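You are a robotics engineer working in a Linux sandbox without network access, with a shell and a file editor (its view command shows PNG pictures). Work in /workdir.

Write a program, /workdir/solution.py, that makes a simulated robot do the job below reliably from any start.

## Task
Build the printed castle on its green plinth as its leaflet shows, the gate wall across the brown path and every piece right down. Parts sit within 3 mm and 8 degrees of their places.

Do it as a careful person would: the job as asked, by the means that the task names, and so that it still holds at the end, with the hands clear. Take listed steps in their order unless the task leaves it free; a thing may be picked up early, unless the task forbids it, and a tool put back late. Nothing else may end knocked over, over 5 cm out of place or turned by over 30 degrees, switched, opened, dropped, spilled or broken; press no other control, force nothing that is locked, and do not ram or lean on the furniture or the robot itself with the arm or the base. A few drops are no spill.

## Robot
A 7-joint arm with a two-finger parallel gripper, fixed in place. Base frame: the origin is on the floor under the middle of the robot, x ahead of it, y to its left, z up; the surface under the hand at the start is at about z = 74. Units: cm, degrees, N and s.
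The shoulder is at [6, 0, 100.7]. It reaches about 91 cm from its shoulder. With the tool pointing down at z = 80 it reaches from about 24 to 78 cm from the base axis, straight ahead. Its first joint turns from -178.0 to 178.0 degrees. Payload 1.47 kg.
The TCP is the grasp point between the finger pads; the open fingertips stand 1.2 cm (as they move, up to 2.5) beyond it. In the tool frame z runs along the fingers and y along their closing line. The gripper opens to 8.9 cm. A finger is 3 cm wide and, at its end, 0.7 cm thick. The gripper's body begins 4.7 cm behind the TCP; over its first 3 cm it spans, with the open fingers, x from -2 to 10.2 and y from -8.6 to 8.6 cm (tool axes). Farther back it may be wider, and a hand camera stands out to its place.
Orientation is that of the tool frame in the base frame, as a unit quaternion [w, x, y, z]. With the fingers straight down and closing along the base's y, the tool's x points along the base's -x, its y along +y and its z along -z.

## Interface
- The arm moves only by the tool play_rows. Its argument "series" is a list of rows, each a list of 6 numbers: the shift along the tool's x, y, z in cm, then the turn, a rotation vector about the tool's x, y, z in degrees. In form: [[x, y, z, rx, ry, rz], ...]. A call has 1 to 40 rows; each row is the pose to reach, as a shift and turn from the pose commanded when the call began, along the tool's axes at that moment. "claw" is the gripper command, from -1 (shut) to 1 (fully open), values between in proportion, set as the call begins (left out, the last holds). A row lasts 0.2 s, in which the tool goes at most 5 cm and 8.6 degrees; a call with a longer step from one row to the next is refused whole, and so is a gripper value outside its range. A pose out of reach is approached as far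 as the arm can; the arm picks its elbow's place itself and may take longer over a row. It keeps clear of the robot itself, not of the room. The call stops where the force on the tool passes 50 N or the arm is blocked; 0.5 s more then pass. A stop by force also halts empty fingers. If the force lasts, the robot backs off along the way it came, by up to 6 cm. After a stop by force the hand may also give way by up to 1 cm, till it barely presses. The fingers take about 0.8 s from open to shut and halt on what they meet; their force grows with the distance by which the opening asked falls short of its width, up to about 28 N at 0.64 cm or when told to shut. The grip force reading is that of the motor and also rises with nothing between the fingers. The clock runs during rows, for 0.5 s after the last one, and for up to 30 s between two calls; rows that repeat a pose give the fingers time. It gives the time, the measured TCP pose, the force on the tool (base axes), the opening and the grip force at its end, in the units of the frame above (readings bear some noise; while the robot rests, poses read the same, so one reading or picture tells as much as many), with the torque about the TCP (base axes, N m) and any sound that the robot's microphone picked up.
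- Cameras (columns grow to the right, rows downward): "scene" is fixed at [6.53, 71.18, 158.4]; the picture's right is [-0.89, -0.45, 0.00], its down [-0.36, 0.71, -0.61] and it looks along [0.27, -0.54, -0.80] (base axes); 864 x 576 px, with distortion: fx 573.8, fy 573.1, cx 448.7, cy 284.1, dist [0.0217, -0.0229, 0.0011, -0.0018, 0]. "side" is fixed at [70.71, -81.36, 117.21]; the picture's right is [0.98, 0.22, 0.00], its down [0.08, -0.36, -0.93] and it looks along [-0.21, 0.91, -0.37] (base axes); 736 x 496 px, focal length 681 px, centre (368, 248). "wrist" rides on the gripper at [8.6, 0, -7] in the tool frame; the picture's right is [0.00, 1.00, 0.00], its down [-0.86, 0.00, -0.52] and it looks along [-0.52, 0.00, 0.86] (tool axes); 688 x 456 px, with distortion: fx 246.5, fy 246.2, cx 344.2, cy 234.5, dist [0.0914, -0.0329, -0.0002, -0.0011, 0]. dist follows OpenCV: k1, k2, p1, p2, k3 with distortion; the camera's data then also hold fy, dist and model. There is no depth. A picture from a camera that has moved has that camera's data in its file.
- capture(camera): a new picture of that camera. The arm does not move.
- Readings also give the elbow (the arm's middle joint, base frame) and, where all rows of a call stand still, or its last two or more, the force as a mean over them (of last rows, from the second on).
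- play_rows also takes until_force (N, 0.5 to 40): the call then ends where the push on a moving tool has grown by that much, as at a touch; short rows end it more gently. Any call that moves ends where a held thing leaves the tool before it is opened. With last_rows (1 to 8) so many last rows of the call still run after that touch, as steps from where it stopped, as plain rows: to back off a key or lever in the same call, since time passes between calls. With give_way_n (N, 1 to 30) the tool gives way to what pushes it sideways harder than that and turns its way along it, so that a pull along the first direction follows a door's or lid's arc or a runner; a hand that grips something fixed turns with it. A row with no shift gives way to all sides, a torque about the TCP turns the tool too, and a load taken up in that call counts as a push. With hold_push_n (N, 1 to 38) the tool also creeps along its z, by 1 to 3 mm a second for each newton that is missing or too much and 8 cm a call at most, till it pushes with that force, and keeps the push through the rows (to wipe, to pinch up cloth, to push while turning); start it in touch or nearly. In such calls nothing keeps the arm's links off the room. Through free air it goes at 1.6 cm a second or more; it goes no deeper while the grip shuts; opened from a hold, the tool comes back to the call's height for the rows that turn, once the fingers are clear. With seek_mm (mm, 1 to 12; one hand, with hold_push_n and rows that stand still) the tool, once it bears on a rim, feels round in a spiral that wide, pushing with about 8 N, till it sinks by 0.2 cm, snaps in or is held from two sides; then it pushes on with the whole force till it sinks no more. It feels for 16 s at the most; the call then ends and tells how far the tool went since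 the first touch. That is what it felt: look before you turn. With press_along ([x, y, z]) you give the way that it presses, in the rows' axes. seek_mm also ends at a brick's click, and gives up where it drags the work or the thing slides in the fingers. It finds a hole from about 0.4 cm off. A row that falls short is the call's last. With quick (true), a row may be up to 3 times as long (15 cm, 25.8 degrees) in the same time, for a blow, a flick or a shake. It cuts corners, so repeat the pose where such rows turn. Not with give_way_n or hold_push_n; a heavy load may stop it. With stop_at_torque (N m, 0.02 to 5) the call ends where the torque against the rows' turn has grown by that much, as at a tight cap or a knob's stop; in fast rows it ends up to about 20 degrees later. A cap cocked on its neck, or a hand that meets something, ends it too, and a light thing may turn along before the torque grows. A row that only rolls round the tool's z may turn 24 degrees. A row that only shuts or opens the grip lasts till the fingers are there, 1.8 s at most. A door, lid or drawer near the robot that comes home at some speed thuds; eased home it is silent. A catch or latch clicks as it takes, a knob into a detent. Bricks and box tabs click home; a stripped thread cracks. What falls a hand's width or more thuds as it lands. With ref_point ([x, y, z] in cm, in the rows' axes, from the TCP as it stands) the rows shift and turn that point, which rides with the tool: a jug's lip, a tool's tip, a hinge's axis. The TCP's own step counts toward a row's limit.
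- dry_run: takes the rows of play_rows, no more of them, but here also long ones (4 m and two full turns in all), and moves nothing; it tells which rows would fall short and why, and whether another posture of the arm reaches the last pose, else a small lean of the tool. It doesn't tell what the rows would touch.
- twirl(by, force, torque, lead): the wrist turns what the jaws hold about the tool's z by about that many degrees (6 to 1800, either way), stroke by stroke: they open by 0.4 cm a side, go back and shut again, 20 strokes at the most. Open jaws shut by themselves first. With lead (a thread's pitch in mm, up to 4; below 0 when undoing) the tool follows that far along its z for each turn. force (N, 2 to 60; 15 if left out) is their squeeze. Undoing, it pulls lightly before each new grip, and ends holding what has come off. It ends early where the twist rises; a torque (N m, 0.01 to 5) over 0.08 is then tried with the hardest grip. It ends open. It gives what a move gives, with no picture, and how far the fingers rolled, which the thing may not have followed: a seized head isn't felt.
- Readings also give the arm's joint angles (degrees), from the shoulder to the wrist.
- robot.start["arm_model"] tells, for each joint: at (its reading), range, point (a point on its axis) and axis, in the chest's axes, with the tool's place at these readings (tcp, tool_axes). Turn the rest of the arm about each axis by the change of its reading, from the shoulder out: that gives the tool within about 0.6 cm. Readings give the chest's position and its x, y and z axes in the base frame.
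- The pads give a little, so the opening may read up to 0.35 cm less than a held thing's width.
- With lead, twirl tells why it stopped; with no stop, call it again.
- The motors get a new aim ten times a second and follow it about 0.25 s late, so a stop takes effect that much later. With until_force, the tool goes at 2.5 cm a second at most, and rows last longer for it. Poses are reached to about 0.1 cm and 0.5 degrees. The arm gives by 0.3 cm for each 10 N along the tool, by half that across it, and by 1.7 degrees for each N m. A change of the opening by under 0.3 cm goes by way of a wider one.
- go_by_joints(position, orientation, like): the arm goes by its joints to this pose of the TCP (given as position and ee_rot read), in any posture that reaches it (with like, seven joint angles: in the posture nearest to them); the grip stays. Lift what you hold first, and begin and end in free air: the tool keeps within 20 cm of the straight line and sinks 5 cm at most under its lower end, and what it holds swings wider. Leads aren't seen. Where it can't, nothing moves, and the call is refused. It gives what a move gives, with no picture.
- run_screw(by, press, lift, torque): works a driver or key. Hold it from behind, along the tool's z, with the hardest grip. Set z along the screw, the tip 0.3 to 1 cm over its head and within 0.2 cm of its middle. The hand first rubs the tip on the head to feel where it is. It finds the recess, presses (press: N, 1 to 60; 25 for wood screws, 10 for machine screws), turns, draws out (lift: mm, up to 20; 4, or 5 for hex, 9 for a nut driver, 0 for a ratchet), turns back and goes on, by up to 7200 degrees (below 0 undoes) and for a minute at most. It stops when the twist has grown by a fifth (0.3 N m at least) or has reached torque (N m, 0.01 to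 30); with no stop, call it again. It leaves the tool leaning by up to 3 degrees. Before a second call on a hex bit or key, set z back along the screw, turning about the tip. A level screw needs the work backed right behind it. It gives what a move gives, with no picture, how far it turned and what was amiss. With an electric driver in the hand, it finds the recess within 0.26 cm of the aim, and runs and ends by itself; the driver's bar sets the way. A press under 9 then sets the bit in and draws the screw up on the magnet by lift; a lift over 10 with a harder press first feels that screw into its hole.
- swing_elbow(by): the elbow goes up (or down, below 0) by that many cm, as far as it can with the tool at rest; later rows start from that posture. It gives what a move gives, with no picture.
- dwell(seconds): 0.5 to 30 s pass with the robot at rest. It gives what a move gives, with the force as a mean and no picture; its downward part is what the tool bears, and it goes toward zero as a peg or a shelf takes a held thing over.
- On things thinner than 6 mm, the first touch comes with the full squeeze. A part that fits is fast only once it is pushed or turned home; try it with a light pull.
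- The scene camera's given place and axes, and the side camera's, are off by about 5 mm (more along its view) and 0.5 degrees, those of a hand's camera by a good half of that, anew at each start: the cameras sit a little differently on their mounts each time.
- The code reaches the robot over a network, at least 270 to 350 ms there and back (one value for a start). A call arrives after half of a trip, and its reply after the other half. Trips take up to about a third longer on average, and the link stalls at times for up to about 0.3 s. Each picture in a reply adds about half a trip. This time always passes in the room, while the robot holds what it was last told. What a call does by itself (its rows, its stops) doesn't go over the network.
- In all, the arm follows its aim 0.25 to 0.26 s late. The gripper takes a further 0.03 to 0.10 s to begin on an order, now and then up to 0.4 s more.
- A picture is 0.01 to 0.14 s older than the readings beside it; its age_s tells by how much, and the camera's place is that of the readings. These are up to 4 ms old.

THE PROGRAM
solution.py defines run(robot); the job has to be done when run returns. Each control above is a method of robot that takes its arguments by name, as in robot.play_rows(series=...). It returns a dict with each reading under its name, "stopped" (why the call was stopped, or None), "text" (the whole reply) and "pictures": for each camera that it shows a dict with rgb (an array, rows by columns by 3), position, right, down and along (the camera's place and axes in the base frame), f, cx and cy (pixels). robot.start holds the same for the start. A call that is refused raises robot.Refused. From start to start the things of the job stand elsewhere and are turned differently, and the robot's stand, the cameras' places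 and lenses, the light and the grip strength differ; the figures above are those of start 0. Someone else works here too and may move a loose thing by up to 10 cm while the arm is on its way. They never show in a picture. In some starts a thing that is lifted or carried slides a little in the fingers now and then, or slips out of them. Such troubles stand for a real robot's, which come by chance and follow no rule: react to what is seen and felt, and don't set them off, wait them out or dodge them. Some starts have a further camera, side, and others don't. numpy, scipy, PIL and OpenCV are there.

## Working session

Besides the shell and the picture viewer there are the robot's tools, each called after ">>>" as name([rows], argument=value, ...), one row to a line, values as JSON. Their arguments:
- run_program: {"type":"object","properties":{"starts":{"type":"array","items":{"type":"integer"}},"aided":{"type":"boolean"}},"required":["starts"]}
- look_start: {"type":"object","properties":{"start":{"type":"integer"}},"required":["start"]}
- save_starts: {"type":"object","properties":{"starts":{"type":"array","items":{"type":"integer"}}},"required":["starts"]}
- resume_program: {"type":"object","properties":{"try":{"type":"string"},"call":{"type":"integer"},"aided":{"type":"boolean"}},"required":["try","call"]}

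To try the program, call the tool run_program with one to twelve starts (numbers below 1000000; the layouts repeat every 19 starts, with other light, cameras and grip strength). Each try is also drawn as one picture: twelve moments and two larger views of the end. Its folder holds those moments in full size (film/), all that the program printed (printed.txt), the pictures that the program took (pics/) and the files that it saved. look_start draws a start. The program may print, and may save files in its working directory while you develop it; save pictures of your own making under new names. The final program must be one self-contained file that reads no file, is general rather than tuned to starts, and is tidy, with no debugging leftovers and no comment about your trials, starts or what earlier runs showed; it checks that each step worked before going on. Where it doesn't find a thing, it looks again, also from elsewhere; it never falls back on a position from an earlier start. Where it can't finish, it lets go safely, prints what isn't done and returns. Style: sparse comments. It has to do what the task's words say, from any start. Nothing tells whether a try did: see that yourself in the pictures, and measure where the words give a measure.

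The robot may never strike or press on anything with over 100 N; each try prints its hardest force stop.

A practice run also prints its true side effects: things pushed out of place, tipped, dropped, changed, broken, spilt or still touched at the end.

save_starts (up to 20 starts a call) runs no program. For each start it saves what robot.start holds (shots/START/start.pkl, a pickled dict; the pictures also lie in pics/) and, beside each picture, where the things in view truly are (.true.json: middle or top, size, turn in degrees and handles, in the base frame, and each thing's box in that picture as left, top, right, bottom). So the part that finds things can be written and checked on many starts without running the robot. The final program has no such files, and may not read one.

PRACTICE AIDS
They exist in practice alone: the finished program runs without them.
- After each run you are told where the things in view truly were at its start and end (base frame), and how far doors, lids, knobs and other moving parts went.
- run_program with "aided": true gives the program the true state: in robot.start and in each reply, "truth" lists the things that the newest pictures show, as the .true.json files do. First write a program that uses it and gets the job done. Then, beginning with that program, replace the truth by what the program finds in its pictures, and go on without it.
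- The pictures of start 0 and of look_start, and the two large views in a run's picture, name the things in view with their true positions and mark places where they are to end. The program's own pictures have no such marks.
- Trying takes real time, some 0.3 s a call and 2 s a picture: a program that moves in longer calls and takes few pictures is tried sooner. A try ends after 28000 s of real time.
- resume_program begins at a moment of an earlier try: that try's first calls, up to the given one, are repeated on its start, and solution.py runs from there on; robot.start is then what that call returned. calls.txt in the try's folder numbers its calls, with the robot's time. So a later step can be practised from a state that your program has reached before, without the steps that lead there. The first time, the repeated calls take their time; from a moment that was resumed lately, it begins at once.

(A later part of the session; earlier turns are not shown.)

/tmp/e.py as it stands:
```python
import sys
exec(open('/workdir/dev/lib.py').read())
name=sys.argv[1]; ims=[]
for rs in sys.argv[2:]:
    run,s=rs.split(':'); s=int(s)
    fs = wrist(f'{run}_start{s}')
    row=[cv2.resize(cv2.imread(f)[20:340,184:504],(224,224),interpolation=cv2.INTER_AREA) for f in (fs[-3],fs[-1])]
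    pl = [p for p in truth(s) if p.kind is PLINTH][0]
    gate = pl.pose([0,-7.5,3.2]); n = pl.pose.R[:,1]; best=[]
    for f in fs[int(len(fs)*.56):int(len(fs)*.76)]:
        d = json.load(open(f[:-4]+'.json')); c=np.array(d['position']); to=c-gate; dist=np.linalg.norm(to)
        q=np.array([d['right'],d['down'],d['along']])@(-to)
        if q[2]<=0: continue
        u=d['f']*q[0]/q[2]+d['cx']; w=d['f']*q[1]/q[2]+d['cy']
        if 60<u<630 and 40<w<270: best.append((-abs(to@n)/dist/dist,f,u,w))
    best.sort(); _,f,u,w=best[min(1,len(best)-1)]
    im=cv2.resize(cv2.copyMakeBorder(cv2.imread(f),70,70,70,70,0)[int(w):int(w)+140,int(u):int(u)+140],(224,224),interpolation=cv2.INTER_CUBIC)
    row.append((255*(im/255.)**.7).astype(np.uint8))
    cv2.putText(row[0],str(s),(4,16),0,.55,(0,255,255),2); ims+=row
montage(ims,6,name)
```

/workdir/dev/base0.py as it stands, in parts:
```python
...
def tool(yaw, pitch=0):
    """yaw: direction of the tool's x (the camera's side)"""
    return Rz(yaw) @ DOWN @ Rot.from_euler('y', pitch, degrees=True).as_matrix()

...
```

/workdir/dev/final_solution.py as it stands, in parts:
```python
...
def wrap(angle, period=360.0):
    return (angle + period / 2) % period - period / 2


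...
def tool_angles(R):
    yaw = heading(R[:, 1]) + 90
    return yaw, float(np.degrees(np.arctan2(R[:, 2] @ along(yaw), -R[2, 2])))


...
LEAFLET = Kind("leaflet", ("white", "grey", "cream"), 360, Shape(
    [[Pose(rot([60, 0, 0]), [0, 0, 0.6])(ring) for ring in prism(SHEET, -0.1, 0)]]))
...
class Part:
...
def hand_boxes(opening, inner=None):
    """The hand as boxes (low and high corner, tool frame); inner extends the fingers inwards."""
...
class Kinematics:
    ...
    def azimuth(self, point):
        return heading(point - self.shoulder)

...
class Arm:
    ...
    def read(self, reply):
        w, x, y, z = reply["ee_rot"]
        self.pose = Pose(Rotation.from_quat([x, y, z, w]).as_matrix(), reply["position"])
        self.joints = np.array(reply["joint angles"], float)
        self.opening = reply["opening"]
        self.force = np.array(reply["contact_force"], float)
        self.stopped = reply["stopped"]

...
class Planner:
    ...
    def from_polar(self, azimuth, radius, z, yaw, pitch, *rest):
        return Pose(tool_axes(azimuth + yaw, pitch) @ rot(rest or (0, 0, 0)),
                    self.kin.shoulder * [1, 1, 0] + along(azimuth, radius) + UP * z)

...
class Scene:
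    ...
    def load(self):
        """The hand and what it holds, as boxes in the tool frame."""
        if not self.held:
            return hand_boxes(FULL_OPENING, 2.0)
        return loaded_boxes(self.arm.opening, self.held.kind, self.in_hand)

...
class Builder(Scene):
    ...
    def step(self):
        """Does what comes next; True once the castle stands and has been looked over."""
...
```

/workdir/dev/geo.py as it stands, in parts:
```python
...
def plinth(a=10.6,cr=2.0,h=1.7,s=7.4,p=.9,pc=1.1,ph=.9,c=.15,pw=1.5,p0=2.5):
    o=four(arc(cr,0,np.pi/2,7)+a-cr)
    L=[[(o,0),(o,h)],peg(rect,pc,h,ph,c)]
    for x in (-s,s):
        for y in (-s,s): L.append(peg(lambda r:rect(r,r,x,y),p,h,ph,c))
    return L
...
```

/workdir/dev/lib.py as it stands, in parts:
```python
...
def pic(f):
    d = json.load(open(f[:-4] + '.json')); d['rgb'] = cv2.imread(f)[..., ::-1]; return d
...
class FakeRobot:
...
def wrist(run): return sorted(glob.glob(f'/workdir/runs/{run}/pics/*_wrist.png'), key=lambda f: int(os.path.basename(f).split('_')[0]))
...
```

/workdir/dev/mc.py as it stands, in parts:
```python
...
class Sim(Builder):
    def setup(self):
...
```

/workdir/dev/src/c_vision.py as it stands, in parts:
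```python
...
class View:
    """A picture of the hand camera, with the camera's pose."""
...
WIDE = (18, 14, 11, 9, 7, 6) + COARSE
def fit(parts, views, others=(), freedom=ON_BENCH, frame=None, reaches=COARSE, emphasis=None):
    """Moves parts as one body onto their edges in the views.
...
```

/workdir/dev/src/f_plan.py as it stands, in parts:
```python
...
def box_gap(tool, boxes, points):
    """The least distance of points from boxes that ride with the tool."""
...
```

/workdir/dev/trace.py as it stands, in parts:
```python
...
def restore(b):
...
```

```bash
cd /workdir && cat > /tmp/full.py <<'E'
exec(open('/workdir/dev/mc.py').read().split("FILES = {}")[0])
for run in sys.argv[1:]:
    _STATE = pickle.load(open(f'/tmp/st/{run}/state_0000.pkl','rb')); s=int(run.split('start')[1])
    r = FakeRobot(s); b = Sim(r); restore(b); b.setup()
    b.arm.pose = b.planner.from_polar(b.arm.kin.azimuth(b.plinth.middle), 45, 100, 0, 0)
    idle=0; t=time.time(); tr=[]
    for _ in range(60):
        try:
            if b.step(): break
        except Trouble as e:
            tr.append(str(e))
            if len(tr)>3: break
    print(run,'L%d'%(s%19),'OK' if all(x.part for x in b.slots) else 'FAIL','%.0fs'%(time.time()-t),'puts',sum(l.startswith('put') for l in b.log),'skips',b.log.count('skip'),tr,flush=True)
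E
time (ls /tmp/st | grep -v '517\|520\|450\|507\|620\|621' | xargs -P 2 -n 10 python3 /tmp/full.py | sort -k2,2V); python3 dev/final.py; diff dev/final_solution.py solution.py
```

```text
044_start608 L0 OK 16s puts 1 skips 0 []
044_start609 L1 OK 12s puts 3 skips 0 []
045_start610 L2 OK 16s puts 4 skips 0 []
045_start611 L3 OK 21s puts 1 skips 0 []
045_start612 L4 OK 57s puts 3 skips 0 []
045_start613 L5 OK 15s puts 2 skips 0 []
045_start614 L6 OK 15s puts 2 skips 0 []
045_start615 L7 OK 14s puts 2 skips 0 []
045_start616 L8 OK 15s puts 1 skips 0 []
045_start617 L9 OK 13s puts 1 skips 0 []
045_start618 L10 OK 14s puts 2 skips 0 []
045_start619 L11 OK 15s puts 2 skips 0 []
044_start601 L12 OK 19s puts 4 skips 0 []
044_start602 L13 OK 17s puts 1 skips 0 []
044_start603 L14 OK 15s puts 1 skips 0 []
044_start604 L15 OK 13s puts 0 skips 0 []
044_start605 L16 OK 16s puts 1 skips 0 []
044_start606 L17 OK 14s puts 2 skips 0 []
044_start607 L18 OK 15s puts 1 skips 0 []
unused function run
2162 lines; long: []
378,391d377
< def log_tones(rgb):
<     """Coolness, redness and log brightness of each pixel."""
<     return np.log(cv2.GaussianBlur(np.float32(rgb), (0, 0), 0.7) + 4) @ TINT_AXES
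< 
< 
< def bench_hue(views):
<     """The bench's coolness and redness: the commonest among the bright pixels of views all over it."""
<     tones = np.vstack([log_tones(view.rgb)[::8, ::8].reshape(-1, 3) for view in views])
<     bright = tones[tones[:, 2] > np.percentile(tones[:, 2], 80) - 0.45]
<     levels = np.arange(-1, 1, 0.01)
<     counts = ndimage.gaussian_filter(np.histogram2d(*bright.T[:2], levels - 0.005)[0], (3, 2))
<     return levels[list(np.unravel_index(counts.argmax(), counts.shape))]
< 
< 
395c381
<     def __init__(self, picture, opening, mount, hue):
---
>     def __init__(self, picture, opening, mount):
406d391
<         self.hue = hue
415,416c400,401
<         """The log tones of each pixel, less those of the bench near it."""
<         tone = log_tones(self.rgb)
---
>         """Coolness, redness and log brightness of each pixel, less those of the bench near it."""
>         tone = np.log(cv2.GaussianBlur(np.float32(self.rgb), (0, 0), 0.7) + 4) @ TINT_AXES
418c403
<         warm = small[(abs(small[..., :2] - self.hue) < (0.12, 0.08)).all(2)]
---
>         warm = small[(abs(small[..., 0] + 0.4) < 0.25) & (abs(small[..., 1]) < 0.15)]
1444,1445d1428
<         if any(box_gap(tool.raised(height), boxes, self.tall) < 0.3 for height in range(2, 13, 2)):
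<             return np.inf  # under the leaning leaflet
1531d1513
<         self.hue = None
1557c1539
<         view = View(picture, self.arm.opening, self.mount, self.hue)
---
>         view = View(picture, self.arm.opening, self.mount)
1674,1677c1656
<         views = self.sweep(-50, 100) or [self.look()]
<         self.hue = bench_hue(views)
<         for view in views:
<             view.hue = self.hue
---
>         views = self.sweep(-50, 100)
1685,1689c1664
<         leaflet = find_leaflet(views, BENCH, [self.plinth])
<         if not leaflet:
<             views += self.sweep(-50, 100, 8)
<             leaflet = find_leaflet(views, BENCH, [self.plinth])
<         self.fixed = [leaflet] if leaflet else []
---
>         self.fixed = [part for part in [find_leaflet(views, BENCH, [self.plinth])] if part]
real	3m0.053s
user	5m28.454s
sys	0m0.912s
```

```bash
cd /workdir && cp solution.py dev/final_v19.py && cp dev/final_solution.py solution.py && cp -r dev/src dev/src_v20 && python3 -m py_compile solution.py && md5sum solution.py
```

```text
b06d43524b0988453cc9be812a966ab8  solution.py
```

>>> run_program(starts=[616,630,631,632,633,634,635,636,637,638,639,640])

```text
start 616: the program ran to its end; ended at 896 s after 449 calls; force stops 0; side effects: none; picture: runs/047_start616/film.png
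truly, at the start (base frame, cm): castle plinth middle [41.1, 34.5, 75.3], turned -39.0 degrees; round tower middle [16.5, 38.2, 77.9], turned 118.0 degrees; tower battlement middle [11.8, 44.3, 75.2], turned -45.0 degrees; pointed turret middle [1.5, 47.3, 77.0], turned 161.0 degrees; round tower middle [34.4, 71.8, 77.9], turned -103.0 degrees; tower battlement middle [9.2, 52.4, 75.2], turned 150.0 degrees; pointed turret middle [6.6, 62.3, 77.0], turned -69.0 degrees; round tower middle [17.9, 68.8, 77.9], turned -124.0 degrees; tower battlement middle [24.2, 43.6, 75.2], turned -32.0 degrees; pointed turret middle [29.4, 23.4, 77.0], turned -86.0 degrees; round tower middle [31.6, 50.4, 77.9], turned 69.0 degrees; tower battlement middle [26.8, 56.1, 75.2], turned -51.0 degrees; pointed turret middle [17.6, 59.5, 77.0], turned -158.0 degrees; plain wall middle [56.9, 20.9, 76.6], turned -37.0 degrees; plain wall middle [61.2, 5.6, 76.6], turned -121.0 degrees; plain wall middle [61.4, 25.4, 76.6], turned 155.0 degrees
truly, at the end (base frame, cm): castle plinth middle [41.1, 34.5, 75.3], turned -39.0 degrees; round tower middle [40.0, 45.1, 79.5], turned 141.0 degrees; tower battlement middle [30.6, 33.5, 83.8], turned -84.0 degrees; pointed turret middle [30.6, 33.5, 87.1], turned 141.0 degrees; round tower middle [42.2, 24.0, 79.5], turned -129.0 degrees; tower battlement middle [42.2, 24.0, 83.8], turned 96.0 degrees; pointed turret middle [42.2, 24.1, 87.1], turned -129.0 degrees; round tower middle [30.5, 33.4, 79.5], turned -128.0 degrees; tower battlement middle [51.7, 35.7, 83.8], turned -84.0 degrees; pointed turret middle [51.7, 35.7, 87.1], turned -130.0 degrees; round tower middle [51.6, 35.6, 79.5], turned 51.0 degrees; tower battlement middle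 [40.0, 45.1, 83.8], turned -84.0 degrees; pointed turret middle [40.1, 45.1, 87.1], turned 141.0 degrees; plain wall middle [45.9, 40.3, 78.2], turned -39.0 degrees; plain wall middle [46.9, 29.9, 78.2], turned -129.0 degrees; plain wall middle [35.3, 39.3, 78.2], turned -129.0 degrees
The castle stands.

start 630: the program ran to its end; ended at 893 s after 448 calls; force stops 0; side effects: none; picture: runs/047_start630/film.png
truly, at the start (base frame, cm): castle plinth middle [40.0, 5.2, 75.3], turned -93.0 degrees; round tower middle [23.1, -0.4, 77.9], turned 149.0 degrees; tower battlement middle [28.8, 23.6, 75.2], turned -103.0 degrees; pointed turret middle [23.7, 16.3, 77.0], turned 153.0 degrees; round tower middle [35.1, 52.9, 77.9], turned -46.0 degrees; tower battlement middle [62.1, 35.7, 75.2], turned -112.0 degrees; pointed turret middle [23.4, 50.3, 77.0], turned -129.0 degrees; round tower middle [48.9, 37.5, 77.9], turned -59.0 degrees; tower battlement middle [31.4, 42.4, 75.2], turned 75.0 degrees; pointed turret middle [59.3, 43.8, 77.0], turned -172.0 degrees; round tower middle [42.2, 22.2, 77.9], turned 100.0 degrees; tower battlement middle [44.1, 45.9, 75.2], turned -134.0 degrees; pointed turret middle [33.6, 31.2, 77.0], turned 21.0 degrees; plain wall middle [33.4, -16.6, 76.6], turned -70.0 degrees; plain wall middle [40.4, -14.4, 76.6], turned -83.0 degrees; plain wall middle [55.0, -16.4, 76.6], turned -132.0 degrees
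truly, at the end (base frame, cm): castle plinth middle [40.0, 5.2, 75.3], turned -93.0 degrees; round tower middle [32.9, 13.0, 79.5], turned 177.0 degrees; tower battlement middle [47.2, -2.6, 83.8], turned 177.0 degrees; pointed turret middle [47.9, 12.4, 87.1], turned 87.0 degrees; round tower middle [32.2, -1.9, 79.5], turned -93.0 degrees; tower battlement middle [32.9, 13.1, 83.8], turned -138.0 degrees; pointed turret middle [32.2, -1.9, 87.1], turned 177.0 degrees; round tower middle [47.9, 12.3, 79.5], turned -93.0 degrees; tower battlement middle [47.9, 12.3, 83.8], turned 43.0 degrees; pointed turret middle [33.0, 13.1, 87.1], turned 177.0 degrees; round tower middle [47.2, -2.7, 79.5], turned 87.0 degrees; tower battlement middle [32.2, -1.9, 83.8], turned 177.0 degrees; pointed turret middle [47.2, -2.6, 87.1], turned -4.0 degrees; plain wall middle [47.5, 4.9, 78.2], turned 87.0 degrees; plain wall middle [39.7, -2.3, 78.2], turned -3.0 degrees; plain wall middle [40.5, 12.7, 78.2], turned 177.0 degrees
Setback: the keep wasn't where it had been.
The castle stands.

start 631: the program ran to its end; ended at 869 s after 431 calls; force stops 0; side effects: none; picture: runs/047_start631/film.png
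truly, at the start (base frame, cm): castle plinth middle [59.8, 25.8, 75.3], turned -45.0 degrees; round tower middle [46.5, 37.6, 77.9], turned -18.0 degrees; tower battlement middle [36.9, 29.6, 75.2], turned -72.0 degrees; pointed turret middle [41.1, 21.2, 77.0], turned 158.0 degrees; round tower middle [29.6, 35.8, 77.9], turned 160.0 degrees; tower battlement middle [67.8, 43.2, 75.2], turned 112.0 degrees; pointed turret middle [34.8, 53.2, 77.0], turned 158.0 degrees; round tower middle [53.2, 64.2, 77.9], turned 150.0 degrees; tower battlement middle [41.0, 44.0, 75.2], turned -55.0 degrees; pointed turret middle [24.7, 42.0, 77.0], turned -95.0 degrees; round tower middle [57.0, 46.1, 77.9], turned 168.0 degrees; tower battlement middle [51.4, 53.7, 75.2], turned -142.0 degrees; pointed turret middle [24.3, 57.0, 77.0], turned -40.0 degrees; plain wall middle [70.2, 6.5, 76.6], turned 135.0 degrees; plain wall middle [73.5, 11.0, 76.6], turned -50.0 degrees; plain wall middle [88.9, 17.7, 76.6], turned -59.0 degrees
truly, at the end (base frame, cm): castle plinth middle [59.7, 25.8, 75.3], turned -45.0 degrees; round tower middle [70.3, 25.8, 79.5], turned 45.0 degrees; tower battlement middle [70.4, 25.8, 83.8], turned -91.0 degrees; pointed turret middle [70.4, 25.9, 87.1], turned -135.0 degrees; round tower middle [49.1, 25.8, 79.5], turned -135.0 degrees; tower battlement middle [59.8, 15.3, 83.8], turned -45.0 degrees; pointed turret middle [59.8, 36.4, 87.1], turned 46.0 degrees; round tower middle [59.7, 15.2, 79.5], turned 135.0 degrees; tower battlement middle [59.8, 36.4, 83.8], turned -90.0 degrees; pointed turret middle [49.2, 25.8, 87.1], turned -135.0 degrees; round tower middle [59.7, 36.4, 79.5], turned -135.0 degrees; tower battlement middle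 [49.2, 25.8, 83.8], turned 179.0 degrees; pointed turret middle [59.8, 15.3, 87.1], turned -136.0 degrees; plain wall middle [54.4, 31.2, 78.2], turned -135.0 degrees; plain wall middle [65.1, 31.1, 78.2], turned -45.0 degrees; plain wall middle [65.0, 20.5, 78.2], turned 45.0 degrees
The castle stands.

start 632: the program ran to its end; ended at 865 s after 441 calls; force stops 0; side effects: none; picture: runs/047_start632/film.png
truly, at the start (base frame, cm): castle plinth middle [55.5, 1.0, 75.3], turned -90.0 degrees; round tower middle [45.6, 41.2, 77.9], turned -178.0 degrees; tower battlement middle [38.5, 26.9, 75.2], turned -91.0 degrees; pointed turret middle [39.0, 43.6, 77.0], turned 63.0 degrees; round tower middle [46.2, 21.6, 77.9], turned -96.0 degrees; tower battlement middle [59.4, 26.5, 75.2], turned -89.0 degrees; pointed turret middle [60.9, 19.0, 77.0], turned 69.0 degrees; round tower middle [64.0, 40.0, 77.9], turned 133.0 degrees; tower battlement middle [38.3, 16.0, 75.2], turned -168.0 degrees; pointed turret middle [54.4, 16.8, 77.0], turned 140.0 degrees; round tower middle [68.3, 19.1, 77.9], turned 172.0 degrees; tower battlement middle [80.5, 29.2, 75.2], turned 22.0 degrees; pointed turret middle [70.2, 29.9, 77.0], turned -67.0 degrees; plain wall middle [43.7, -28.3, 76.6], turned -4.0 degrees; plain wall middle [50.4, -14.3, 76.6], turned 26.0 degrees; plain wall middle [69.8, -16.8, 76.6], turned -114.0 degrees
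truly, at the end (base frame, cm): castle plinth middle [55.5, 1.0, 75.3], turned -90.0 degrees; round tower middle [48.0, -6.4, 79.5], turned -180.0 degrees; tower battlement middle [48.1, 8.6, 83.8], turned -135.0 degrees; pointed turret middle [48.1, -6.5, 87.1], turned 0.0 degrees; round tower middle [63.0, 8.5, 79.5], turned -90.0 degrees; tower battlement middle [63.1, 8.5, 83.8], turned -135.0 degrees; pointed turret middle [63.1, 8.5, 87.1], turned 1.0 degrees; round tower middle [48.0, 8.6, 79.5], turned -180.0 degrees; tower battlement middle [63.1, -6.4, 83.8], turned -180.0 degrees; pointed turret middle [63.1, -6.4, 87.1], turned 90.0 degrees; round tower middle [63.0, -6.4, 79.5], turned 180.0 degrees; tower battlement middle [48.1, -6.4, 83.8], turned 0.0 degrees; pointed turret middle [48.1, 8.6, 87.1], turned -91.0 degrees; plain wall middle [55.6, 8.6, 78.2], turned 0.0 degrees; plain wall middle [55.6, -6.4, 78.2], turned -180.0 degrees; plain wall middle [63.0, 1.1, 78.2], turned -90.0 degrees
The castle stands.

start 633: the program ran to its end; ended at 851 s after 451 calls; force stops 0; side effects: none; picture: runs/047_start633/film.png
truly, at the start (base frame, cm): castle plinth middle [55.5, 11.0, 75.3], turned -90.0 degrees; round tower middle [74.0, 38.0, 77.9], turned -73.0 degrees; tower battlement middle [64.8, 36.7, 75.2], turned -98.0 degrees; pointed turret middle [68.4, 26.8, 77.0], turned 72.0 degrees; round tower middle [38.0, 15.2, 77.9], turned -141.0 degrees; tower battlement middle [45.4, 52.4, 75.2], turned 79.0 degrees; pointed turret middle [70.6, 47.4, 77.0], turned 75.0 degrees; round tower middle [39.8, 39.3, 77.9], turned -61.0 degrees; tower battlement middle [53.8, 38.4, 75.2], turned 161.0 degrees; pointed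 turret middle [38.4, 22.7, 77.0], turned -37.0 degrees; round tower middle [56.0, 27.9, 77.9], turned -163.0 degrees; tower battlement middle [70.5, 8.4, 75.2], turned -91.0 degrees; pointed turret middle [54.7, 47.0, 77.0], turned 129.0 degrees; plain wall middle [38.8, -0.3, 76.6], turned -107.0 degrees; plain wall middle [54.0, -16.2, 76.6], turned -47.0 degrees; plain wall middle [61.5, -12.6, 76.6], turned -83.0 degrees
truly, at the end (base frame, cm): castle plinth middle [55.5, 11.0, 75.3], turned -90.0 degrees; round tower middle [48.0, 3.6, 79.5], turned -90.0 degrees; tower battlement middle [48.1, 18.6, 83.8], turned -135.0 degrees; pointed turret middle [63.1, 18.5, 87.1], turned 0.0 degrees; round tower middle [63.0, 18.6, 79.5], turned -180.0 degrees; tower battlement middle [48.1, 3.6, 83.8], turned 45.0 degrees; pointed turret middle [48.1, 3.6, 87.1], turned 90.0 degrees; round tower middle [48.0, 18.5, 79.5], turned -90.0 degrees; tower battlement middle [63.1, 18.5, 83.8], turned 135.0 degrees; pointed turret middle [63.1, 3.5, 87.1], turned -89.0 degrees; round tower middle [63.0, 3.5, 79.5], turned 180.0 degrees; tower battlement middle [63.1, 3.5, 83.8], turned -90.0 degrees; pointed turret middle [48.1, 18.6, 87.1], turned 90.0 degrees; plain wall middle [63.0, 11.0, 78.2], turned -90.0 degrees; plain wall middle [55.6, 18.6, 78.2], turned 0.0 degrees; plain wall middle [55.6, 3.6, 78.2], turned 0.0 degrees
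The castle stands.

start 634: the program ran to its end; ended at 1061 s after 528 calls; force stops 0; side effects: none; picture: runs/047_start634/film.png
truly, at the start (base frame, cm): castle plinth middle [56.2, 29.3, 75.3], turned -45.0 degrees; round tower middle [37.3, 53.9, 77.9], turned 33.0 degrees; tower battlement middle [29.6, 37.4, 75.2], turned 53.0 degrees; pointed turret middle [34.6, 43.7, 77.0], turned -2.0 degrees; round tower middle [17.9, 50.2, 77.9], turned -171.0 degrees; tower battlement middle [28.4, 66.6, 75.2], turned -95.0 degrees; pointed turret middle [38.8, 24.1, 77.0], turned 112.0 degrees; round tower middle [48.9, 49.0, 77.9], turned 28.0 degrees; tower battlement middle [41.8, 38.3, 75.2], turned -92.0 degrees; pointed turret middle [26.3, 54.1, 77.0], turned 8.0 degrees; round tower middle [39.9, 75.0, 77.9], turned 42.0 degrees; tower battlement middle [54.9, 62.5, 75.2], turned -152.0 degrees; pointed turret middle [41.6, 59.9, 77.0], turned 2.0 degrees; plain wall middle [64.9, 10.4, 76.6], turned -40.0 degrees; plain wall middle [69.4, 11.4, 76.6], turned -41.0 degrees; plain wall middle [77.8, 25.6, 76.6], turned 174.0 degrees
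truly, at the end (base frame, cm): castle plinth middle [56.2, 29.3, 75.3], turned -45.0 degrees; round tower middle [56.3, 40.0, 79.5], turned 45.0 degrees; tower battlement middle [56.3, 39.9, 83.8], turned 44.0 degrees; pointed turret middle [67.0, 29.4, 87.1], turned -45.0 degrees; round tower middle [45.6, 29.4, 79.5], turned -134.0 degrees; tower battlement middle [45.7, 29.4, 83.8], turned -136.0 degrees; pointed turret middle [56.3, 40.0, 87.1], turned 45.0 degrees; round tower middle [66.9, 29.3, 79.5], turned 45.0 degrees; tower battlement middle [66.9, 29.4, 83.8], turned -180.0 degrees; pointed turret middle [56.3, 18.8, 87.1], turned -45.0 degrees; round tower middle [56.3, 18.7, 79.5], turned 45.0 degrees; tower battlement middle [56.3, 18.8, 83.8], turned -180.0 degrees; pointed turret middle [45.7, 29.4, 87.1], turned -44.0 degrees; plain wall middle [51.0, 34.7, 78.2], turned 44.0 degrees; plain wall middle [61.6, 24.1, 78.2], turned 45.0 degrees; plain wall middle [61.7, 34.6, 78.2], turned 135.0 degrees
The tower has slipped out of the fingers.
The wall has slipped out of the fingers.
Setback: the gate wall can't be lined up with its seat.
The castle stands.

start 635: the program ran to its end; ended at 892 s after 446 calls; force stops 0; side effects: none; picture: runs/047_start635/film.png
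truly, at the start (base frame, cm): castle plinth middle [41.1, 34.5, 75.3], turned -39.0 degrees; round tower middle [16.5, 38.2, 77.9], turned 118.0 degrees; tower battlement middle [11.8, 44.3, 75.2], turned -45.0 degrees; pointed turret middle [1.5, 47.3, 77.0], turned 161.0 degrees; round tower middle [34.4, 71.8, 77.9], turned -103.0 degrees; tower battlement middle [9.2, 52.4, 75.2], turned 150.0 degrees; pointed turret middle [6.6, 62.3, 77.0], turned -69.0 degrees; round tower middle [17.9, 68.8, 77.9], turned -124.0 degrees; tower battlement middle [24.2, 43.6, 75.2], turned -32.0 degrees; pointed turret middle [29.4, 23.4, 77.0], turned -86.0 degrees; round tower middle [31.6, 50.4, 77.9], turned 69.0 degrees; tower battlement middle [26.8, 56.1, 75.2], turned -51.0 degrees; pointed turret middle [17.6, 59.5, 77.0], turned -158.0 degrees; plain wall middle [56.9, 20.9, 76.6], turned -37.0 degrees; plain wall middle [61.2, 5.6, 76.6], turned -121.0 degrees; plain wall middle [61.4, 25.4, 76.6], turned 155.0 degrees
truly, at the end (base frame, cm): castle plinth middle [41.1, 34.5, 75.3], turned -39.0 degrees; round tower middle [40.0, 45.1, 79.5], turned 141.0 degrees; tower battlement middle [30.6, 33.5, 83.8], turned -83.0 degrees; pointed turret middle [30.6, 33.5, 87.1], turned 140.0 degrees; round tower middle [42.2, 24.0, 79.5], turned -129.0 degrees; tower battlement middle [42.2, 24.0, 83.8], turned 96.0 degrees; pointed turret middle [42.1, 24.0, 87.1], turned -129.0 degrees; round tower middle [30.5, 33.4, 79.5], turned -128.0 degrees; tower battlement middle [51.7, 35.7, 83.8], turned -84.0 degrees; pointed turret middle [51.7, 35.7, 87.1], turned -128.0 degrees; round tower middle [51.6, 35.7, 79.5], turned 51.0 degrees; tower battlement middle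 [40.0, 45.1, 83.8], turned -83.0 degrees; pointed turret middle [40.1, 45.1, 87.1], turned 140.0 degrees; plain wall middle [45.8, 40.3, 78.2], turned -39.0 degrees; plain wall middle [46.9, 29.9, 78.2], turned -129.0 degrees; plain wall middle [35.3, 39.3, 78.2], turned -129.0 degrees
The storey has slipped out of the fingers.
The castle stands.

start 636: the program ran to its end; ended at 1013 s after 507 calls; force stops 0; side effects: none; picture: runs/047_start636/film.png
truly, at the start (base frame, cm): castle plinth middle [49.1, 29.3, 75.3], turned -45.0 degrees; round tower middle [25.4, 31.4, 77.9], turned 86.0 degrees; tower battlement middle [4.8, 51.9, 75.2], turned 99.0 degrees; pointed turret middle [32.0, 25.8, 77.0], turned -168.0 degrees; round tower middle [40.5, 55.1, 77.9], turned -103.0 degrees; tower battlement middle [28.0, 62.4, 75.2], turned -145.0 degrees; pointed turret middle [48.0, 65.0, 77.0], turned -85.0 degrees; round tower middle [15.4, 42.1, 77.9], turned -2.0 degrees; tower battlement middle [35.5, 48.3, 75.2], turned -38.0 degrees; pointed turret middle [19.0, 49.8, 77.0], turned -56.0 degrees; round tower middle [60.0, 44.3, 77.9], turned 176.0 degrees; tower battlement middle [27.6, 42.2, 75.2], turned 58.0 degrees; pointed turret middle [35.3, 37.8, 77.0], turned -66.0 degrees; plain wall middle [57.4, 0.7, 76.6], turned -111.0 degrees; plain wall middle [61.0, 13.0, 76.6], turned -69.0 degrees; plain wall middle [71.5, 22.2, 76.6], turned -100.0 degrees
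truly, at the end (base frame, cm): castle plinth middle [49.1, 29.4, 75.3], turned -45.0 degrees; round tower middle [49.2, 40.0, 79.5], turned 135.0 degrees; tower battlement middle [49.2, 18.8, 83.8], turned 46.0 degrees; pointed turret middle [49.3, 40.0, 87.1], turned -42.0 degrees; round tower middle [38.6, 29.4, 79.5], turned -44.0 degrees; tower battlement middle [38.6, 29.4, 83.8], turned -179.0 degrees; pointed turret middle [49.3, 18.8, 87.1], turned -136.0 degrees; round tower middle [49.2, 18.7, 79.5], turned 45.0 degrees; tower battlement middle [59.8, 29.4, 83.8], turned -90.0 degrees; pointed turret middle [38.6, 29.4, 87.1], turned -46.0 degrees; round tower middle [59.8, 29.4, 79.5], turned -135.0 degrees; tower battlement middle [49.2, 40.0, 83.8], turned 0.0 degrees; pointed turret middle [59.8, 29.4, 87.1], turned -136.0 degrees; plain wall middle [54.5, 24.1, 78.2], turned -135.0 degrees; plain wall middle [54.6, 34.6, 78.2], turned -45.0 degrees; plain wall middle [44.0, 34.7, 78.2], turned -135.0 degrees
The keep has slipped out of the fingers.
The turret has slipped out of the fingers.
The castle stands.

start 637: the program ran to its end; ended at 859 s after 437 calls; force stops 0; side effects: none; picture: runs/047_start637/film.png
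truly, at the start (base frame, cm): castle plinth middle [49.1, 29.3, 75.3], turned -45.0 degrees; round tower middle [35.5, 21.1, 77.9], turned 178.0 degrees; tower battlement middle [35.2, 56.1, 75.2], turned 20.0 degrees; pointed turret middle [48.7, 55.7, 77.0], turned -79.0 degrees; round tower middle [21.2, 36.7, 77.9], turned -94.0 degrees; tower battlement middle [28.9, 32.2, 75.2], turned 179.0 degrees; pointed turret middle [15.2, 41.3, 77.0], turned 166.0 degrees; round tower middle [64.2, 39.5, 77.9], turned -64.0 degrees; tower battlement middle [26.1, 62.2, 75.2], turned -47.0 degrees; pointed turret middle [55.3, 48.3, 77.0], turned -139.0 degrees; round tower middle [29.2, 46.7, 77.9], turned 4.0 degrees; tower battlement middle [46.3, 70.2, 75.2], turned -55.0 degrees; pointed turret middle [22.4, 56.0, 77.0], turned 122.0 degrees; plain wall middle [60.2, 10.5, 76.6], turned -34.0 degrees; plain wall middle [65.9, 15.1, 76.6], turned -20.0 degrees; plain wall middle [71.2, 20.2, 76.6], turned -55.0 degrees
truly, at the end (base frame, cm): castle plinth middle [49.1, 29.3, 75.3], turned -45.0 degrees; round tower middle [59.8, 29.3, 79.5], turned -135.0 degrees; tower battlement middle [49.2, 39.9, 83.8], turned 0.0 degrees; pointed turret middle [49.3, 39.9, 87.1], turned -136.0 degrees; round tower middle [49.2, 18.7, 79.5], turned -45.0 degrees; tower battlement middle [59.8, 29.4, 83.8], turned 180.0 degrees; pointed turret middle [38.7, 29.4, 87.1], turned 136.0 degrees; round tower middle [49.2, 40.0, 79.5], turned -45.0 degrees; tower battlement middle [38.6, 29.4, 83.8], turned -90.0 degrees; pointed turret middle [59.9, 29.4, 87.1], turned -135.0 degrees; round tower middle [38.6, 29.3, 79.5], turned 45.0 degrees; tower battlement middle [49.2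, 18.8, 83.8], turned -90.0 degrees; pointed turret middle [49.2, 18.8, 87.1], turned 45.0 degrees; plain wall middle [54.5, 34.6, 78.2], turned -45.0 degrees; plain wall middle [44.0, 34.6, 78.2], turned 45.0 degrees; plain wall middle [54.6, 24.1, 78.2], turned 45.0 degrees
The castle stands.

start 638: the program ran to its end; ended at 913 s after 466 calls; force stops 0; side effects: none; picture: runs/047_start638/film.png
truly, at the start (base frame, cm): castle plinth middle [50.2, 30.8, 75.3], turned -41.0 degrees; round tower middle [28.7, 32.4, 77.9], turned -164.0 degrees; tower battlement middle [46.3, 11.6, 75.2], turned 125.0 degrees; pointed turret middle [21.0, 44.6, 77.0], turned -27.0 degrees; round tower middle [33.9, 23.1, 77.9], turned -152.0 degrees; tower battlement middle [45.3, 54.5, 75.2], turned 39.0 degrees; pointed turret middle [34.7, 53.3, 77.0], turned -54.0 degrees; round tower middle [10.9, 40.8, 77.9], turned -49.0 degrees; tower battlement middle [25.4, 67.5, 75.2], turned -173.0 degrees; pointed turret middle [6.0, 48.7, 77.0], turned 93.0 degrees; round tower middle [31.6, 41.7, 77.9], turned -64.0 degrees; tower battlement middle [22.3, 36.5, 75.2], turned -135.0 degrees; pointed turret middle [27.5, 47.5, 77.0], turned 122.0 degrees; plain wall middle [57.5, 11.2, 76.6], turned -38.0 degrees; plain wall middle [66.6, 13.4, 76.6], turned -71.0 degrees; plain wall middle [69.6, 25.0, 76.6], turned -1.0 degrees
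truly, at the end (base frame, cm): castle plinth middle [50.2, 30.8, 75.3], turned -41.0 degrees; round tower middle [49.6, 41.3, 79.5], turned -131.0 degrees; tower battlement middle [60.8, 31.5, 83.8], turned 139.0 degrees; pointed turret middle [39.7, 30.1, 87.1], turned -42.0 degrees; round tower middle [60.8, 31.5, 79.5], turned -131.0 degrees; tower battlement middle [49.6, 41.4, 83.8], turned 49.0 degrees; pointed turret middle [60.8, 31.5, 87.1], turned -41.0 degrees; round tower middle [50.9, 20.2, 79.5], turned -41.0 degrees; tower battlement middle [51.0, 20.2, 83.8], turned 139.0 degrees; pointed turret middle [51.0, 20.3, 87.1], turned 48.0 degrees; round tower middle [39.7, 30.1, 79.5], turned -41.0 degrees; tower battlement middle [39.7, 30.1, 83.8], turned -176.0 degrees; pointed turret middle [49.6, 41.4, 87.1], turned 139.0 degrees; plain wall middle [44.7, 35.7, 78.2], turned 48.0 degrees; plain wall middle [55.9, 25.9, 78.2], turned 48.0 degrees; plain wall middle [55.2, 36.4, 78.2], turned -41.0 degrees
The wall has slipped out of the fingers.
The castle stands.

start 639: the program ran to its end; ended at 1167 s after 585 calls; force stops 0; side effects: none; picture: runs/047_start639/film.png
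truly, at the start (base frame, cm): castle plinth middle [56.0, 22.8, 75.3], turned -45.0 degrees; round tower middle [36.3, 48.2, 77.9], turned 0.0 degrees; tower battlement middle [46.3, 8.3, 75.2], turned -128.0 degrees; pointed turret middle [21.6, 51.4, 77.0], turned -108.0 degrees; round tower middle [49.5, 57.6, 77.9], turned 72.0 degrees; tower battlement middle [33.4, 35.5, 75.2], turned -94.0 degrees; pointed turret middle [20.2, 40.9, 77.0], turned -19.0 degrees; round tower middle [40.9, 15.9, 77.9], turned 175.0 degrees; tower battlement middle [29.5, 43.5, 75.2], turned 42.0 degrees; pointed turret middle [37.4, 25.5, 77.0], turned 108.0 degrees; round tower middle [44.4, 38.3, 77.9], turned 62.0 degrees; tower battlement middle [39.4, 61.9, 75.2], turned -180.0 degrees; pointed turret middle [69.4, 33.5, 77.0], turned 58.0 degrees; plain wall middle [65.9, -2.0, 76.6], turned -21.0 degrees; plain wall middle [70.8, 8.0, 76.6], turned -59.0 degrees; plain wall middle [78.1, 15.2, 76.6], turned -42.0 degrees
truly, at the end (base frame, cm): castle plinth middle [56.0, 22.8, 75.3], turned -45.0 degrees; round tower middle [45.5, 22.8, 79.5], turned 45.0 degrees; tower battlement middle [66.7, 22.7, 83.8], turned 180.0 degrees; pointed turret middle [56.1, 12.2, 87.1], turned -135.0 degrees; round tower middle [56.0, 12.2, 79.5], turned 135.0 degrees; tower battlement middle [56.2, 33.4, 83.8], turned -135.0 degrees; pointed turret middle [45.5, 22.9, 87.1], turned -46.0 degrees; round tower middle [66.7, 22.7, 79.5], turned -136.0 degrees; tower battlement middle [45.5, 22.8, 83.8], turned 0.0 degrees; pointed turret middle [56.2, 33.4, 87.1], turned 44.0 degrees; round tower middle [56.1, 33.4, 79.5], turned 135.0 degrees; tower battlement middle [56.1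, 12.2, 83.8], turned 137.0 degrees; pointed turret middle [66.8, 22.7, 87.1], turned 138.0 degrees; plain wall middle [50.9, 28.2, 78.2], turned 45.0 degrees; plain wall middle [61.4, 28.0, 78.2], turned -45.0 degrees; plain wall middle [61.3, 17.4, 78.2], turned 45.0 degrees
The wall has slipped out of the fingers.
The keep has slipped out of the fingers.
The flag has slipped out of the fingers.
The castle stands.

start 640: the program ran to its end; ended at 830 s after 441 calls; force stops 0; side effects: none; picture: runs/047_start640/film.png
truly, at the start (base frame, cm): castle plinth middle [40.3, 35.3, 75.3], turned -42.0 degrees; round tower middle [32.8, 12.4, 77.9], turned -144.0 degrees; tower battlement middle [23.6, 27.9, 75.2], turned 18.0 degrees; pointed turret middle [10.0, 66.0, 77.0], turned 178.0 degrees; round tower middle [27.6, 46.9, 77.9], turned -112.0 degrees; tower battlement middle [36.5, 57.3, 75.2], turned -87.0 degrees; pointed turret middle [19.6, 36.3, 77.0], turned 67.0 degrees; round tower middle [31.3, 70.1, 77.9], turned -57.0 degrees; tower battlement middle [17.4, 55.3, 75.2], turned -66.0 degrees; pointed turret middle [9.6, 40.9, 77.0], turned -40.0 degrees; round tower middle [24.4, 72.7, 77.9], turned -124.0 degrees; tower battlement middle [4.8, 46.2, 75.2], turned -110.0 degrees; pointed turret middle [27.9, 62.5, 77.0], turned -49.0 degrees; plain wall middle [45.9, 13.8, 76.6], turned -45.0 degrees; plain wall middle [53.5, 22.7, 76.6], turned 73.0 degrees; plain wall middle [64.6, 23.2, 76.6], turned 63.0 degrees
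truly, at the end (base frame, cm): castle plinth middle [40.3, 35.3, 75.3], turned -42.0 degrees; round tower middle [39.7, 45.9, 79.5], turned -132.0 degrees; tower battlement middle [50.9, 36.0, 83.8], turned 48.0 degrees; pointed turret middle [40.9, 24.8, 87.1], turned 137.0 degrees; round tower middle [50.9, 36.0, 79.5], turned -132.0 degrees; tower battlement middle [39.7, 46.0, 83.8], turned -132.0 degrees; pointed turret middle [50.9, 36.0, 87.1], turned 48.0 degrees; round tower middle [29.7, 34.7, 79.5], turned -132.0 degrees; tower battlement middle [29.8, 34.7, 83.8], turned -86.0 degrees; pointed turret middle [29.8, 34.8, 87.1], turned -42.0 degrees; round tower middle [40.9, 24.8, 79.5], turned -132.0 degrees; tower battlement middle [40.9, 24.8, 83.8], turned -176.0 degrees; pointed turret middle [39.8, 46.0, 87.1], turned -42.0 degrees; plain wall middle [34.8, 40.3, 78.2], turned 48.0 degrees; plain wall middle [45.3, 40.9, 78.2], turned -42.0 degrees; plain wall middle [45.9, 30.4, 78.2], turned 48.0 degrees
The castle stands.
```

```bash
cd /workdir && md5sum solution.py dev/final_solution.py runs/047_start640/solution.py && python3 /tmp/e.py m1 047:616 047:63{0,1,2,3,4,5,6,7,8,9} 047:640 && (ls runs | grep -E '^047_' | xargs -P 2 -n 6 python3 /tmp/sv.py | sort) && grep -c slipped runs/047_*/printed.txt
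```

```text
b06d43524b0988453cc9be812a966ab8  solution.py
b06d43524b0988453cc9be812a966ab8  dev/final_solution.py
b06d43524b0988453cc9be812a966ab8  runs/047_start640/solution.py
047_start616 L8 [-0.53  0.04] miss [] err 0.20 [-0.38, -0.25, -0.22, 0.52] yaw -39 967 <51.0 48.5 -39> w0.32 e0.90 f0.90 end: shift 0.79 turn 1.7 e0.87 n669
047_start630 L3 [-0.36 -0.02] miss [] err 0.14 [-0.33, -0.22, -0.18, 0.38] yaw -93 988 <62.1 5.2 -87> w0.40 e0.80 f0.91 end: shift 0.06 turn 0.1 e0.94 n415
047_start631 L4 [-0.36  0.  ] miss [] err 0.14 [-0.27, -0.25, -0.21, 0.42] yaw -45 892 <78.0 42.1 -46> w0.15 e0.93 f0.92 end: shift 0.08 turn -0.2 e0.89 n444
047_start632 L5 [-0.35  0.02] miss [] err 0.14 [-0.29, -0.27, -0.22, 0.32] yaw -90 981 <76.4 0.2 -85> w0.26 e0.94 f0.90 end: shift 0.08 turn 0.0 e0.91 n477
047_start633 L6 [-0.38  0.01] miss [] err 0.20 [-0.22, -0.19, -0.12, 0.51] yaw -90 953 <77.2 10.6 -84> w0.24 e0.94 f0.90 end: shift 0.08 turn 0.1 e0.91 n440
047_start634 L7 [-0.43 -0.01] miss [] err 0.17 [-0.27, -0.2, -0.2, 0.41] yaw -45 1014 <74.6 43.0 -42> w0.17 e0.94 f0.90 end: shift 0.10 turn -0.1 e0.91 n483
047_start635 L8 [-0.47 -0.02] miss [] err 0.23 [-0.38, -0.3, -0.2, 0.49] yaw -39 963 <50.9 48.5 -39> w0.34 e0.89 f0.91 end: shift 0.09 turn -0.0 e0.87 n711
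047_start636 L9 [-0.38  0.03] miss [] err 0.18 [-0.3, -0.28, -0.27, 0.4] yaw -45 997 <67.5 45.6 -42> w0.20 e0.97 f0.90 end: shift 0.06 turn -0.0 e0.92 n400
047_start637 L10 [-0.37  0.02] miss [] err 0.19 [-0.26, -0.18, -0.17, 0.33] yaw -45 975 <68.2 44.1 -41> w0.19 e0.95 f0.88 end: shift 0.14 turn -0.3 e0.90 n404
047_start638 L11 [-0.35  0.02] miss [] err 0.19 [-0.24, -0.18, -0.13, 0.37] yaw -41 956 <68.1 40.6 -47> w0.20 e0.94 f0.86 end: shift 0.05 turn -0.1 e0.93 n512
047_start639 L12 [-0.35  0.01] miss [] err 0.26 [-0.25, -0.25, -0.15, 0.49] yaw -45 989 <76.7 37.3 -48> w0.18 e0.93 f0.91 end: shift 0.14 turn -0.1 e0.92 n406
047_start640 L13 [-0.36 -0.01] miss [] err 0.18 [-0.36, -0.19, -0.18, 0.5] yaw -42 1017 <53.1 50.6 -46> w0.26 e0.93 f0.88 end: shift 0.07 turn 0.1 e0.94 n500
runs/047_start616/printed.txt:0
runs/047_start630/printed.txt:0
runs/047_start631/printed.txt:0
runs/047_start632/printed.txt:0
runs/047_start633/printed.txt:0
runs/047_start634/printed.txt:2
runs/047_start635/printed.txt:1
runs/047_start636/printed.txt:2
runs/047_start637/printed.txt:0
runs/047_start638/printed.txt:1
runs/047_start639/printed.txt:3
runs/047_start640/printed.txt:0
```

View /workdir/v/m1.png

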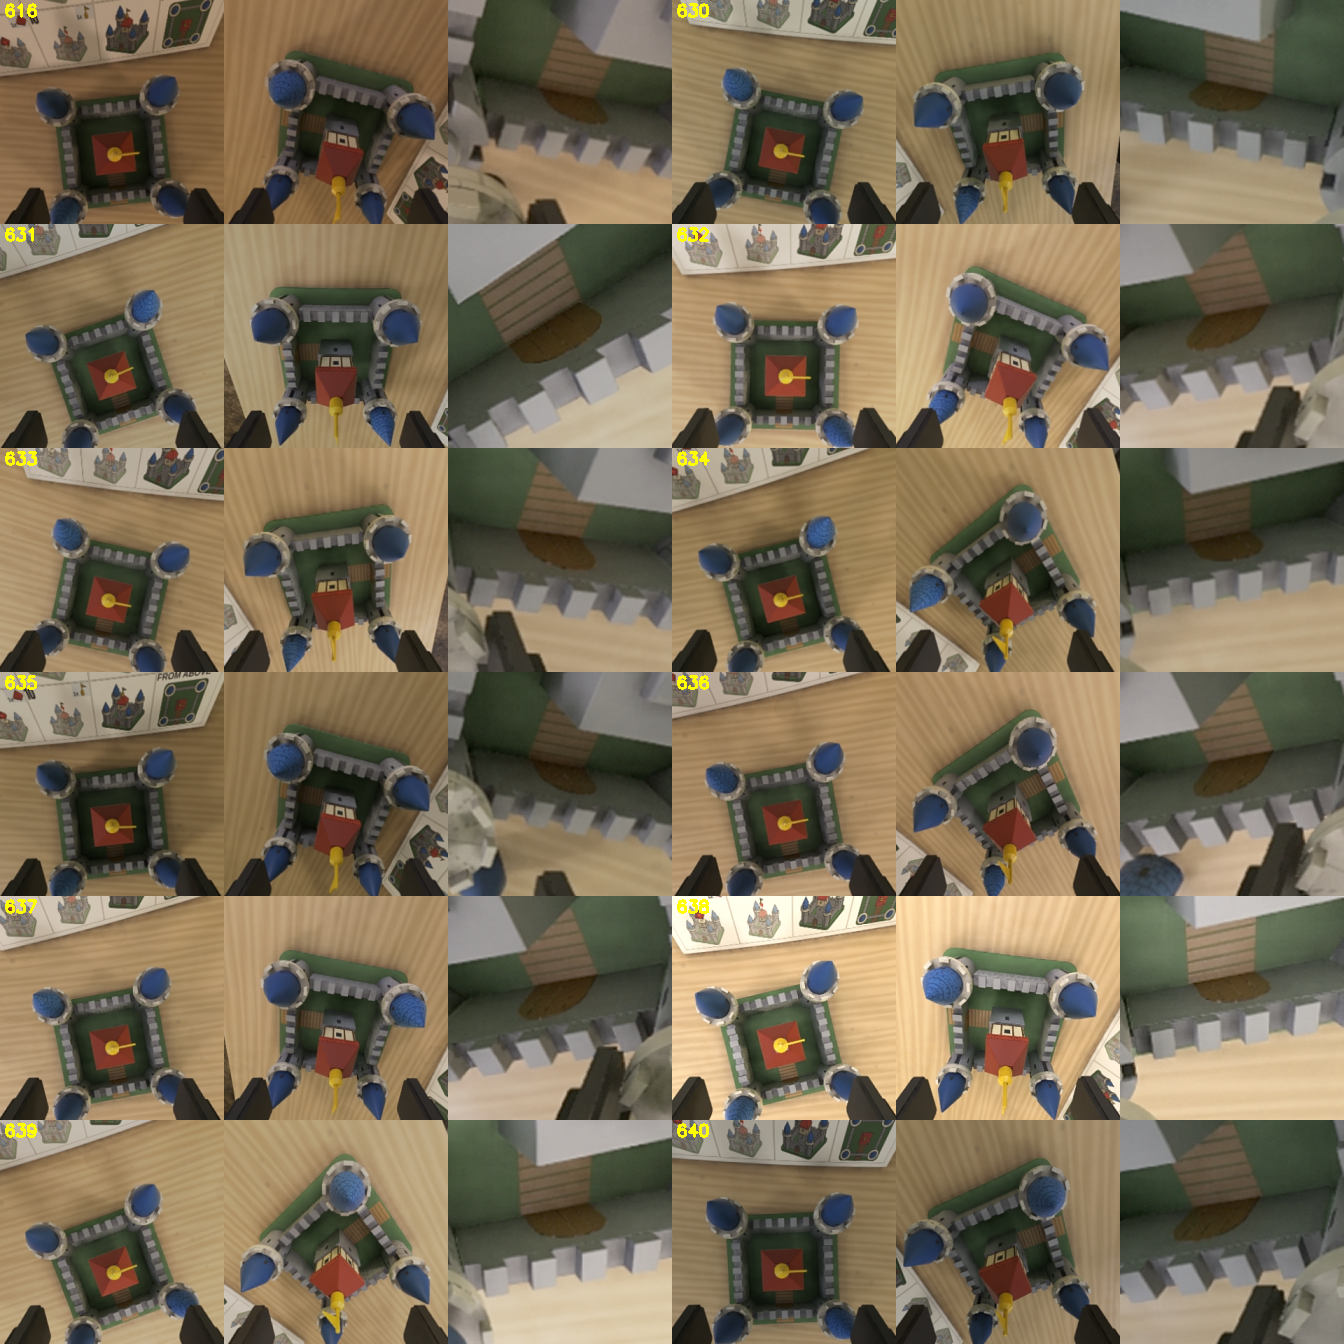

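```bash
cd /workdir && python3 - <<'E'
exec(open('/workdir/dev/lib.py').read())
run='047_start616'
_STATE=pickle.load(open(f'/tmp/st/{run}/state_0000.pkl','rb')); b=Builder(FakeRobot(616)); restore(b)
leaf=b.fixed[0]
for n,f in enumerate(wrist(run)[17:80],17):
    v=View(pic(f),8.87,b.mount,b.hue); lf=Part(LEAFLET,leaf.pose)
    _,e,c=fit([lf],[v],[b.plinth],(1,1,0,0,0,3),reaches=WIDE)
    gap=box_gap(v.tool,hand_boxes(6.6),leaf.skin)
    if c>50 or gap<3: print(n,v.tool.t,np.round(tool_angles(v.tool.R)),'gap %.1f'%gap,'shift %.2f turn %.1f e%.2f n%d'%(np.linalg.norm(lf.pose.t-leaf.pose.t),wrap(lf.pose.yaw-leaf.pose.yaw),e,c))
E
```

```text
17 [42.94 30.8  88.77] [-65.  -0.] gap 3.0 shift 0.16 turn 0.3 e0.87 n130
18 [44.04 37.71 88.41] [45. -0.] gap 3.0 shift 0.05 turn 0.0 e0.99 n113
19 [37.1  36.64 88.26] [155.   0.] gap 3.0 shift 0.07 turn -0.1 e0.97 n134
20 [31.43 50.42 86.73] [38.  0.] gap 3.0 shift 0.07 turn 0.0 e1.00 n104
21 [31.5  50.37 79.4 ] [40.  0.] gap 3.0 shift 0.08 turn 0.0 e1.00 n68
22 [31.5  50.37 79.41] [40.  0.] gap 3.0 shift 0.08 turn 0.0 e1.00 n68
23 [51.54 35.91 89.45] [22. -0.] gap 3.0 shift 0.07 turn -0.0 e1.00 n163
24 [51.47 35.6  82.37] [22. -0.] gap 3.0 shift 0.10 turn -0.0 e1.00 n150
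25 [51.18 35.57 85.87] [22. -1.] gap 3.0 shift 0.09 turn -0.0 e1.00 n153
29 [39.97 44.77 91.28] [51. -0.] gap 3.0 shift 0.07 turn 0.0 e0.99 n206
30 [39.91 45.05 82.28] [51. -0.] gap 3.0 shift 0.06 turn 0.0 e0.98 n223
31 [39.82 44.91 82.36] [52. -0.] gap 3.0 shift 0.08 turn 0.0 e0.98 n224
32 [39.81 45.01 82.26] [51.  0.] gap 3.0 shift 0.07 turn 0.0 e0.98 n224
33 [39.74 45.03 85.93] [51. -0.] gap 3.0 shift 0.07 turn 0.0 e0.99 n225
34 [17.86 69.37 86.6 ] [56. -0.] gap 3.0 shift 0.01 turn 0.1 e0.68 n90
40 [34.22 71.62 86.31] [32. 20.] gap 1.7 shift 1.82 turn 2.7 e0.35 n195
41 [33.96 71.84 80.2 ] [32. 20.] gap 0.7 shift 0.50 turn -1.6 e0.57 n99
42 [33.94 71.82 80.2 ] [32. 20.] gap 0.7 shift 0.43 turn -0.1 e0.78 n75
43 [42.01 24.15 93.44] [ 6. 20.] gap 3.0 shift 0.15 turn -0.0 e0.95 n114
45 [41.78 24.05 86.85] [ 6. 20.] gap 3.0 shift 0.05 turn -0.0 e0.87 n66
46 [56.77 21.2  84.18] [-36.  -0.] gap 3.0 shift 0.08 turn 0.1 e0.94 n117
47 [57.21 21.06 78.41] [-36.  -0.] gap 3.0 shift 0.07 turn 0.0 e0.96 n58
48 [57.24 21.06 78.41] [-37.   0.] gap 3.0 shift 0.06 turn -0.0 e0.95 n59
49 [45.65 40.19 90.53] [-39.   0.] gap 3.0 shift 0.11 turn -0.0 e0.99 n129
50 [45.93 40.3  87.4 ] [-39.   0.] gap 3.0 shift 0.09 turn -0.0 e0.98 n144
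51 [45.95 40.19 87.45] [-39.   0.] gap 3.0 shift 0.07 turn -0.1 e0.98 n143
52 [45.97 40.08 90.88] [-39.   0.] gap 3.0 shift 0.11 turn -0.0 e0.95 n128
53 [61.48 25.6  84.35] [-25.   0.] gap 3.0 shift 0.12 turn 0.1 e0.81 n165
54 [61.57 25.4  78.56] [-25.   0.] gap 3.0 shift 0.08 turn 0.0 e0.71 n118
55 [61.57 25.41 78.57] [-25.   0.] gap 3.0 shift 0.07 turn -0.0 e0.71 n119
68 [36.45 28.7  90.24] [-39.   0.] gap 3.0 shift 0.09 turn 0.0 e0.71 n143
69 [36.4  28.71 87.71] [-39.   0.] gap 3.0 shift 0.06 turn -0.1 e0.76 n102
70 [36.45 28.74 91.28] [-39.   0.] gap 3.0 shift 0.06 turn 0.0 e0.77 n165
71 [80.63 38.4  86.44] [62. 50.] gap 2.0 shift 1.07 turn -1.9 e0.43 n91
72 [80.57 38.37 79.89] [63. 50.] gap 0.9 shift 0.00 turn 0.0 e0.00 n0
73 [80.6  38.35 79.93] [63. 50.] gap 0.9 shift 0.00 turn 0.0 e0.00 n0
```

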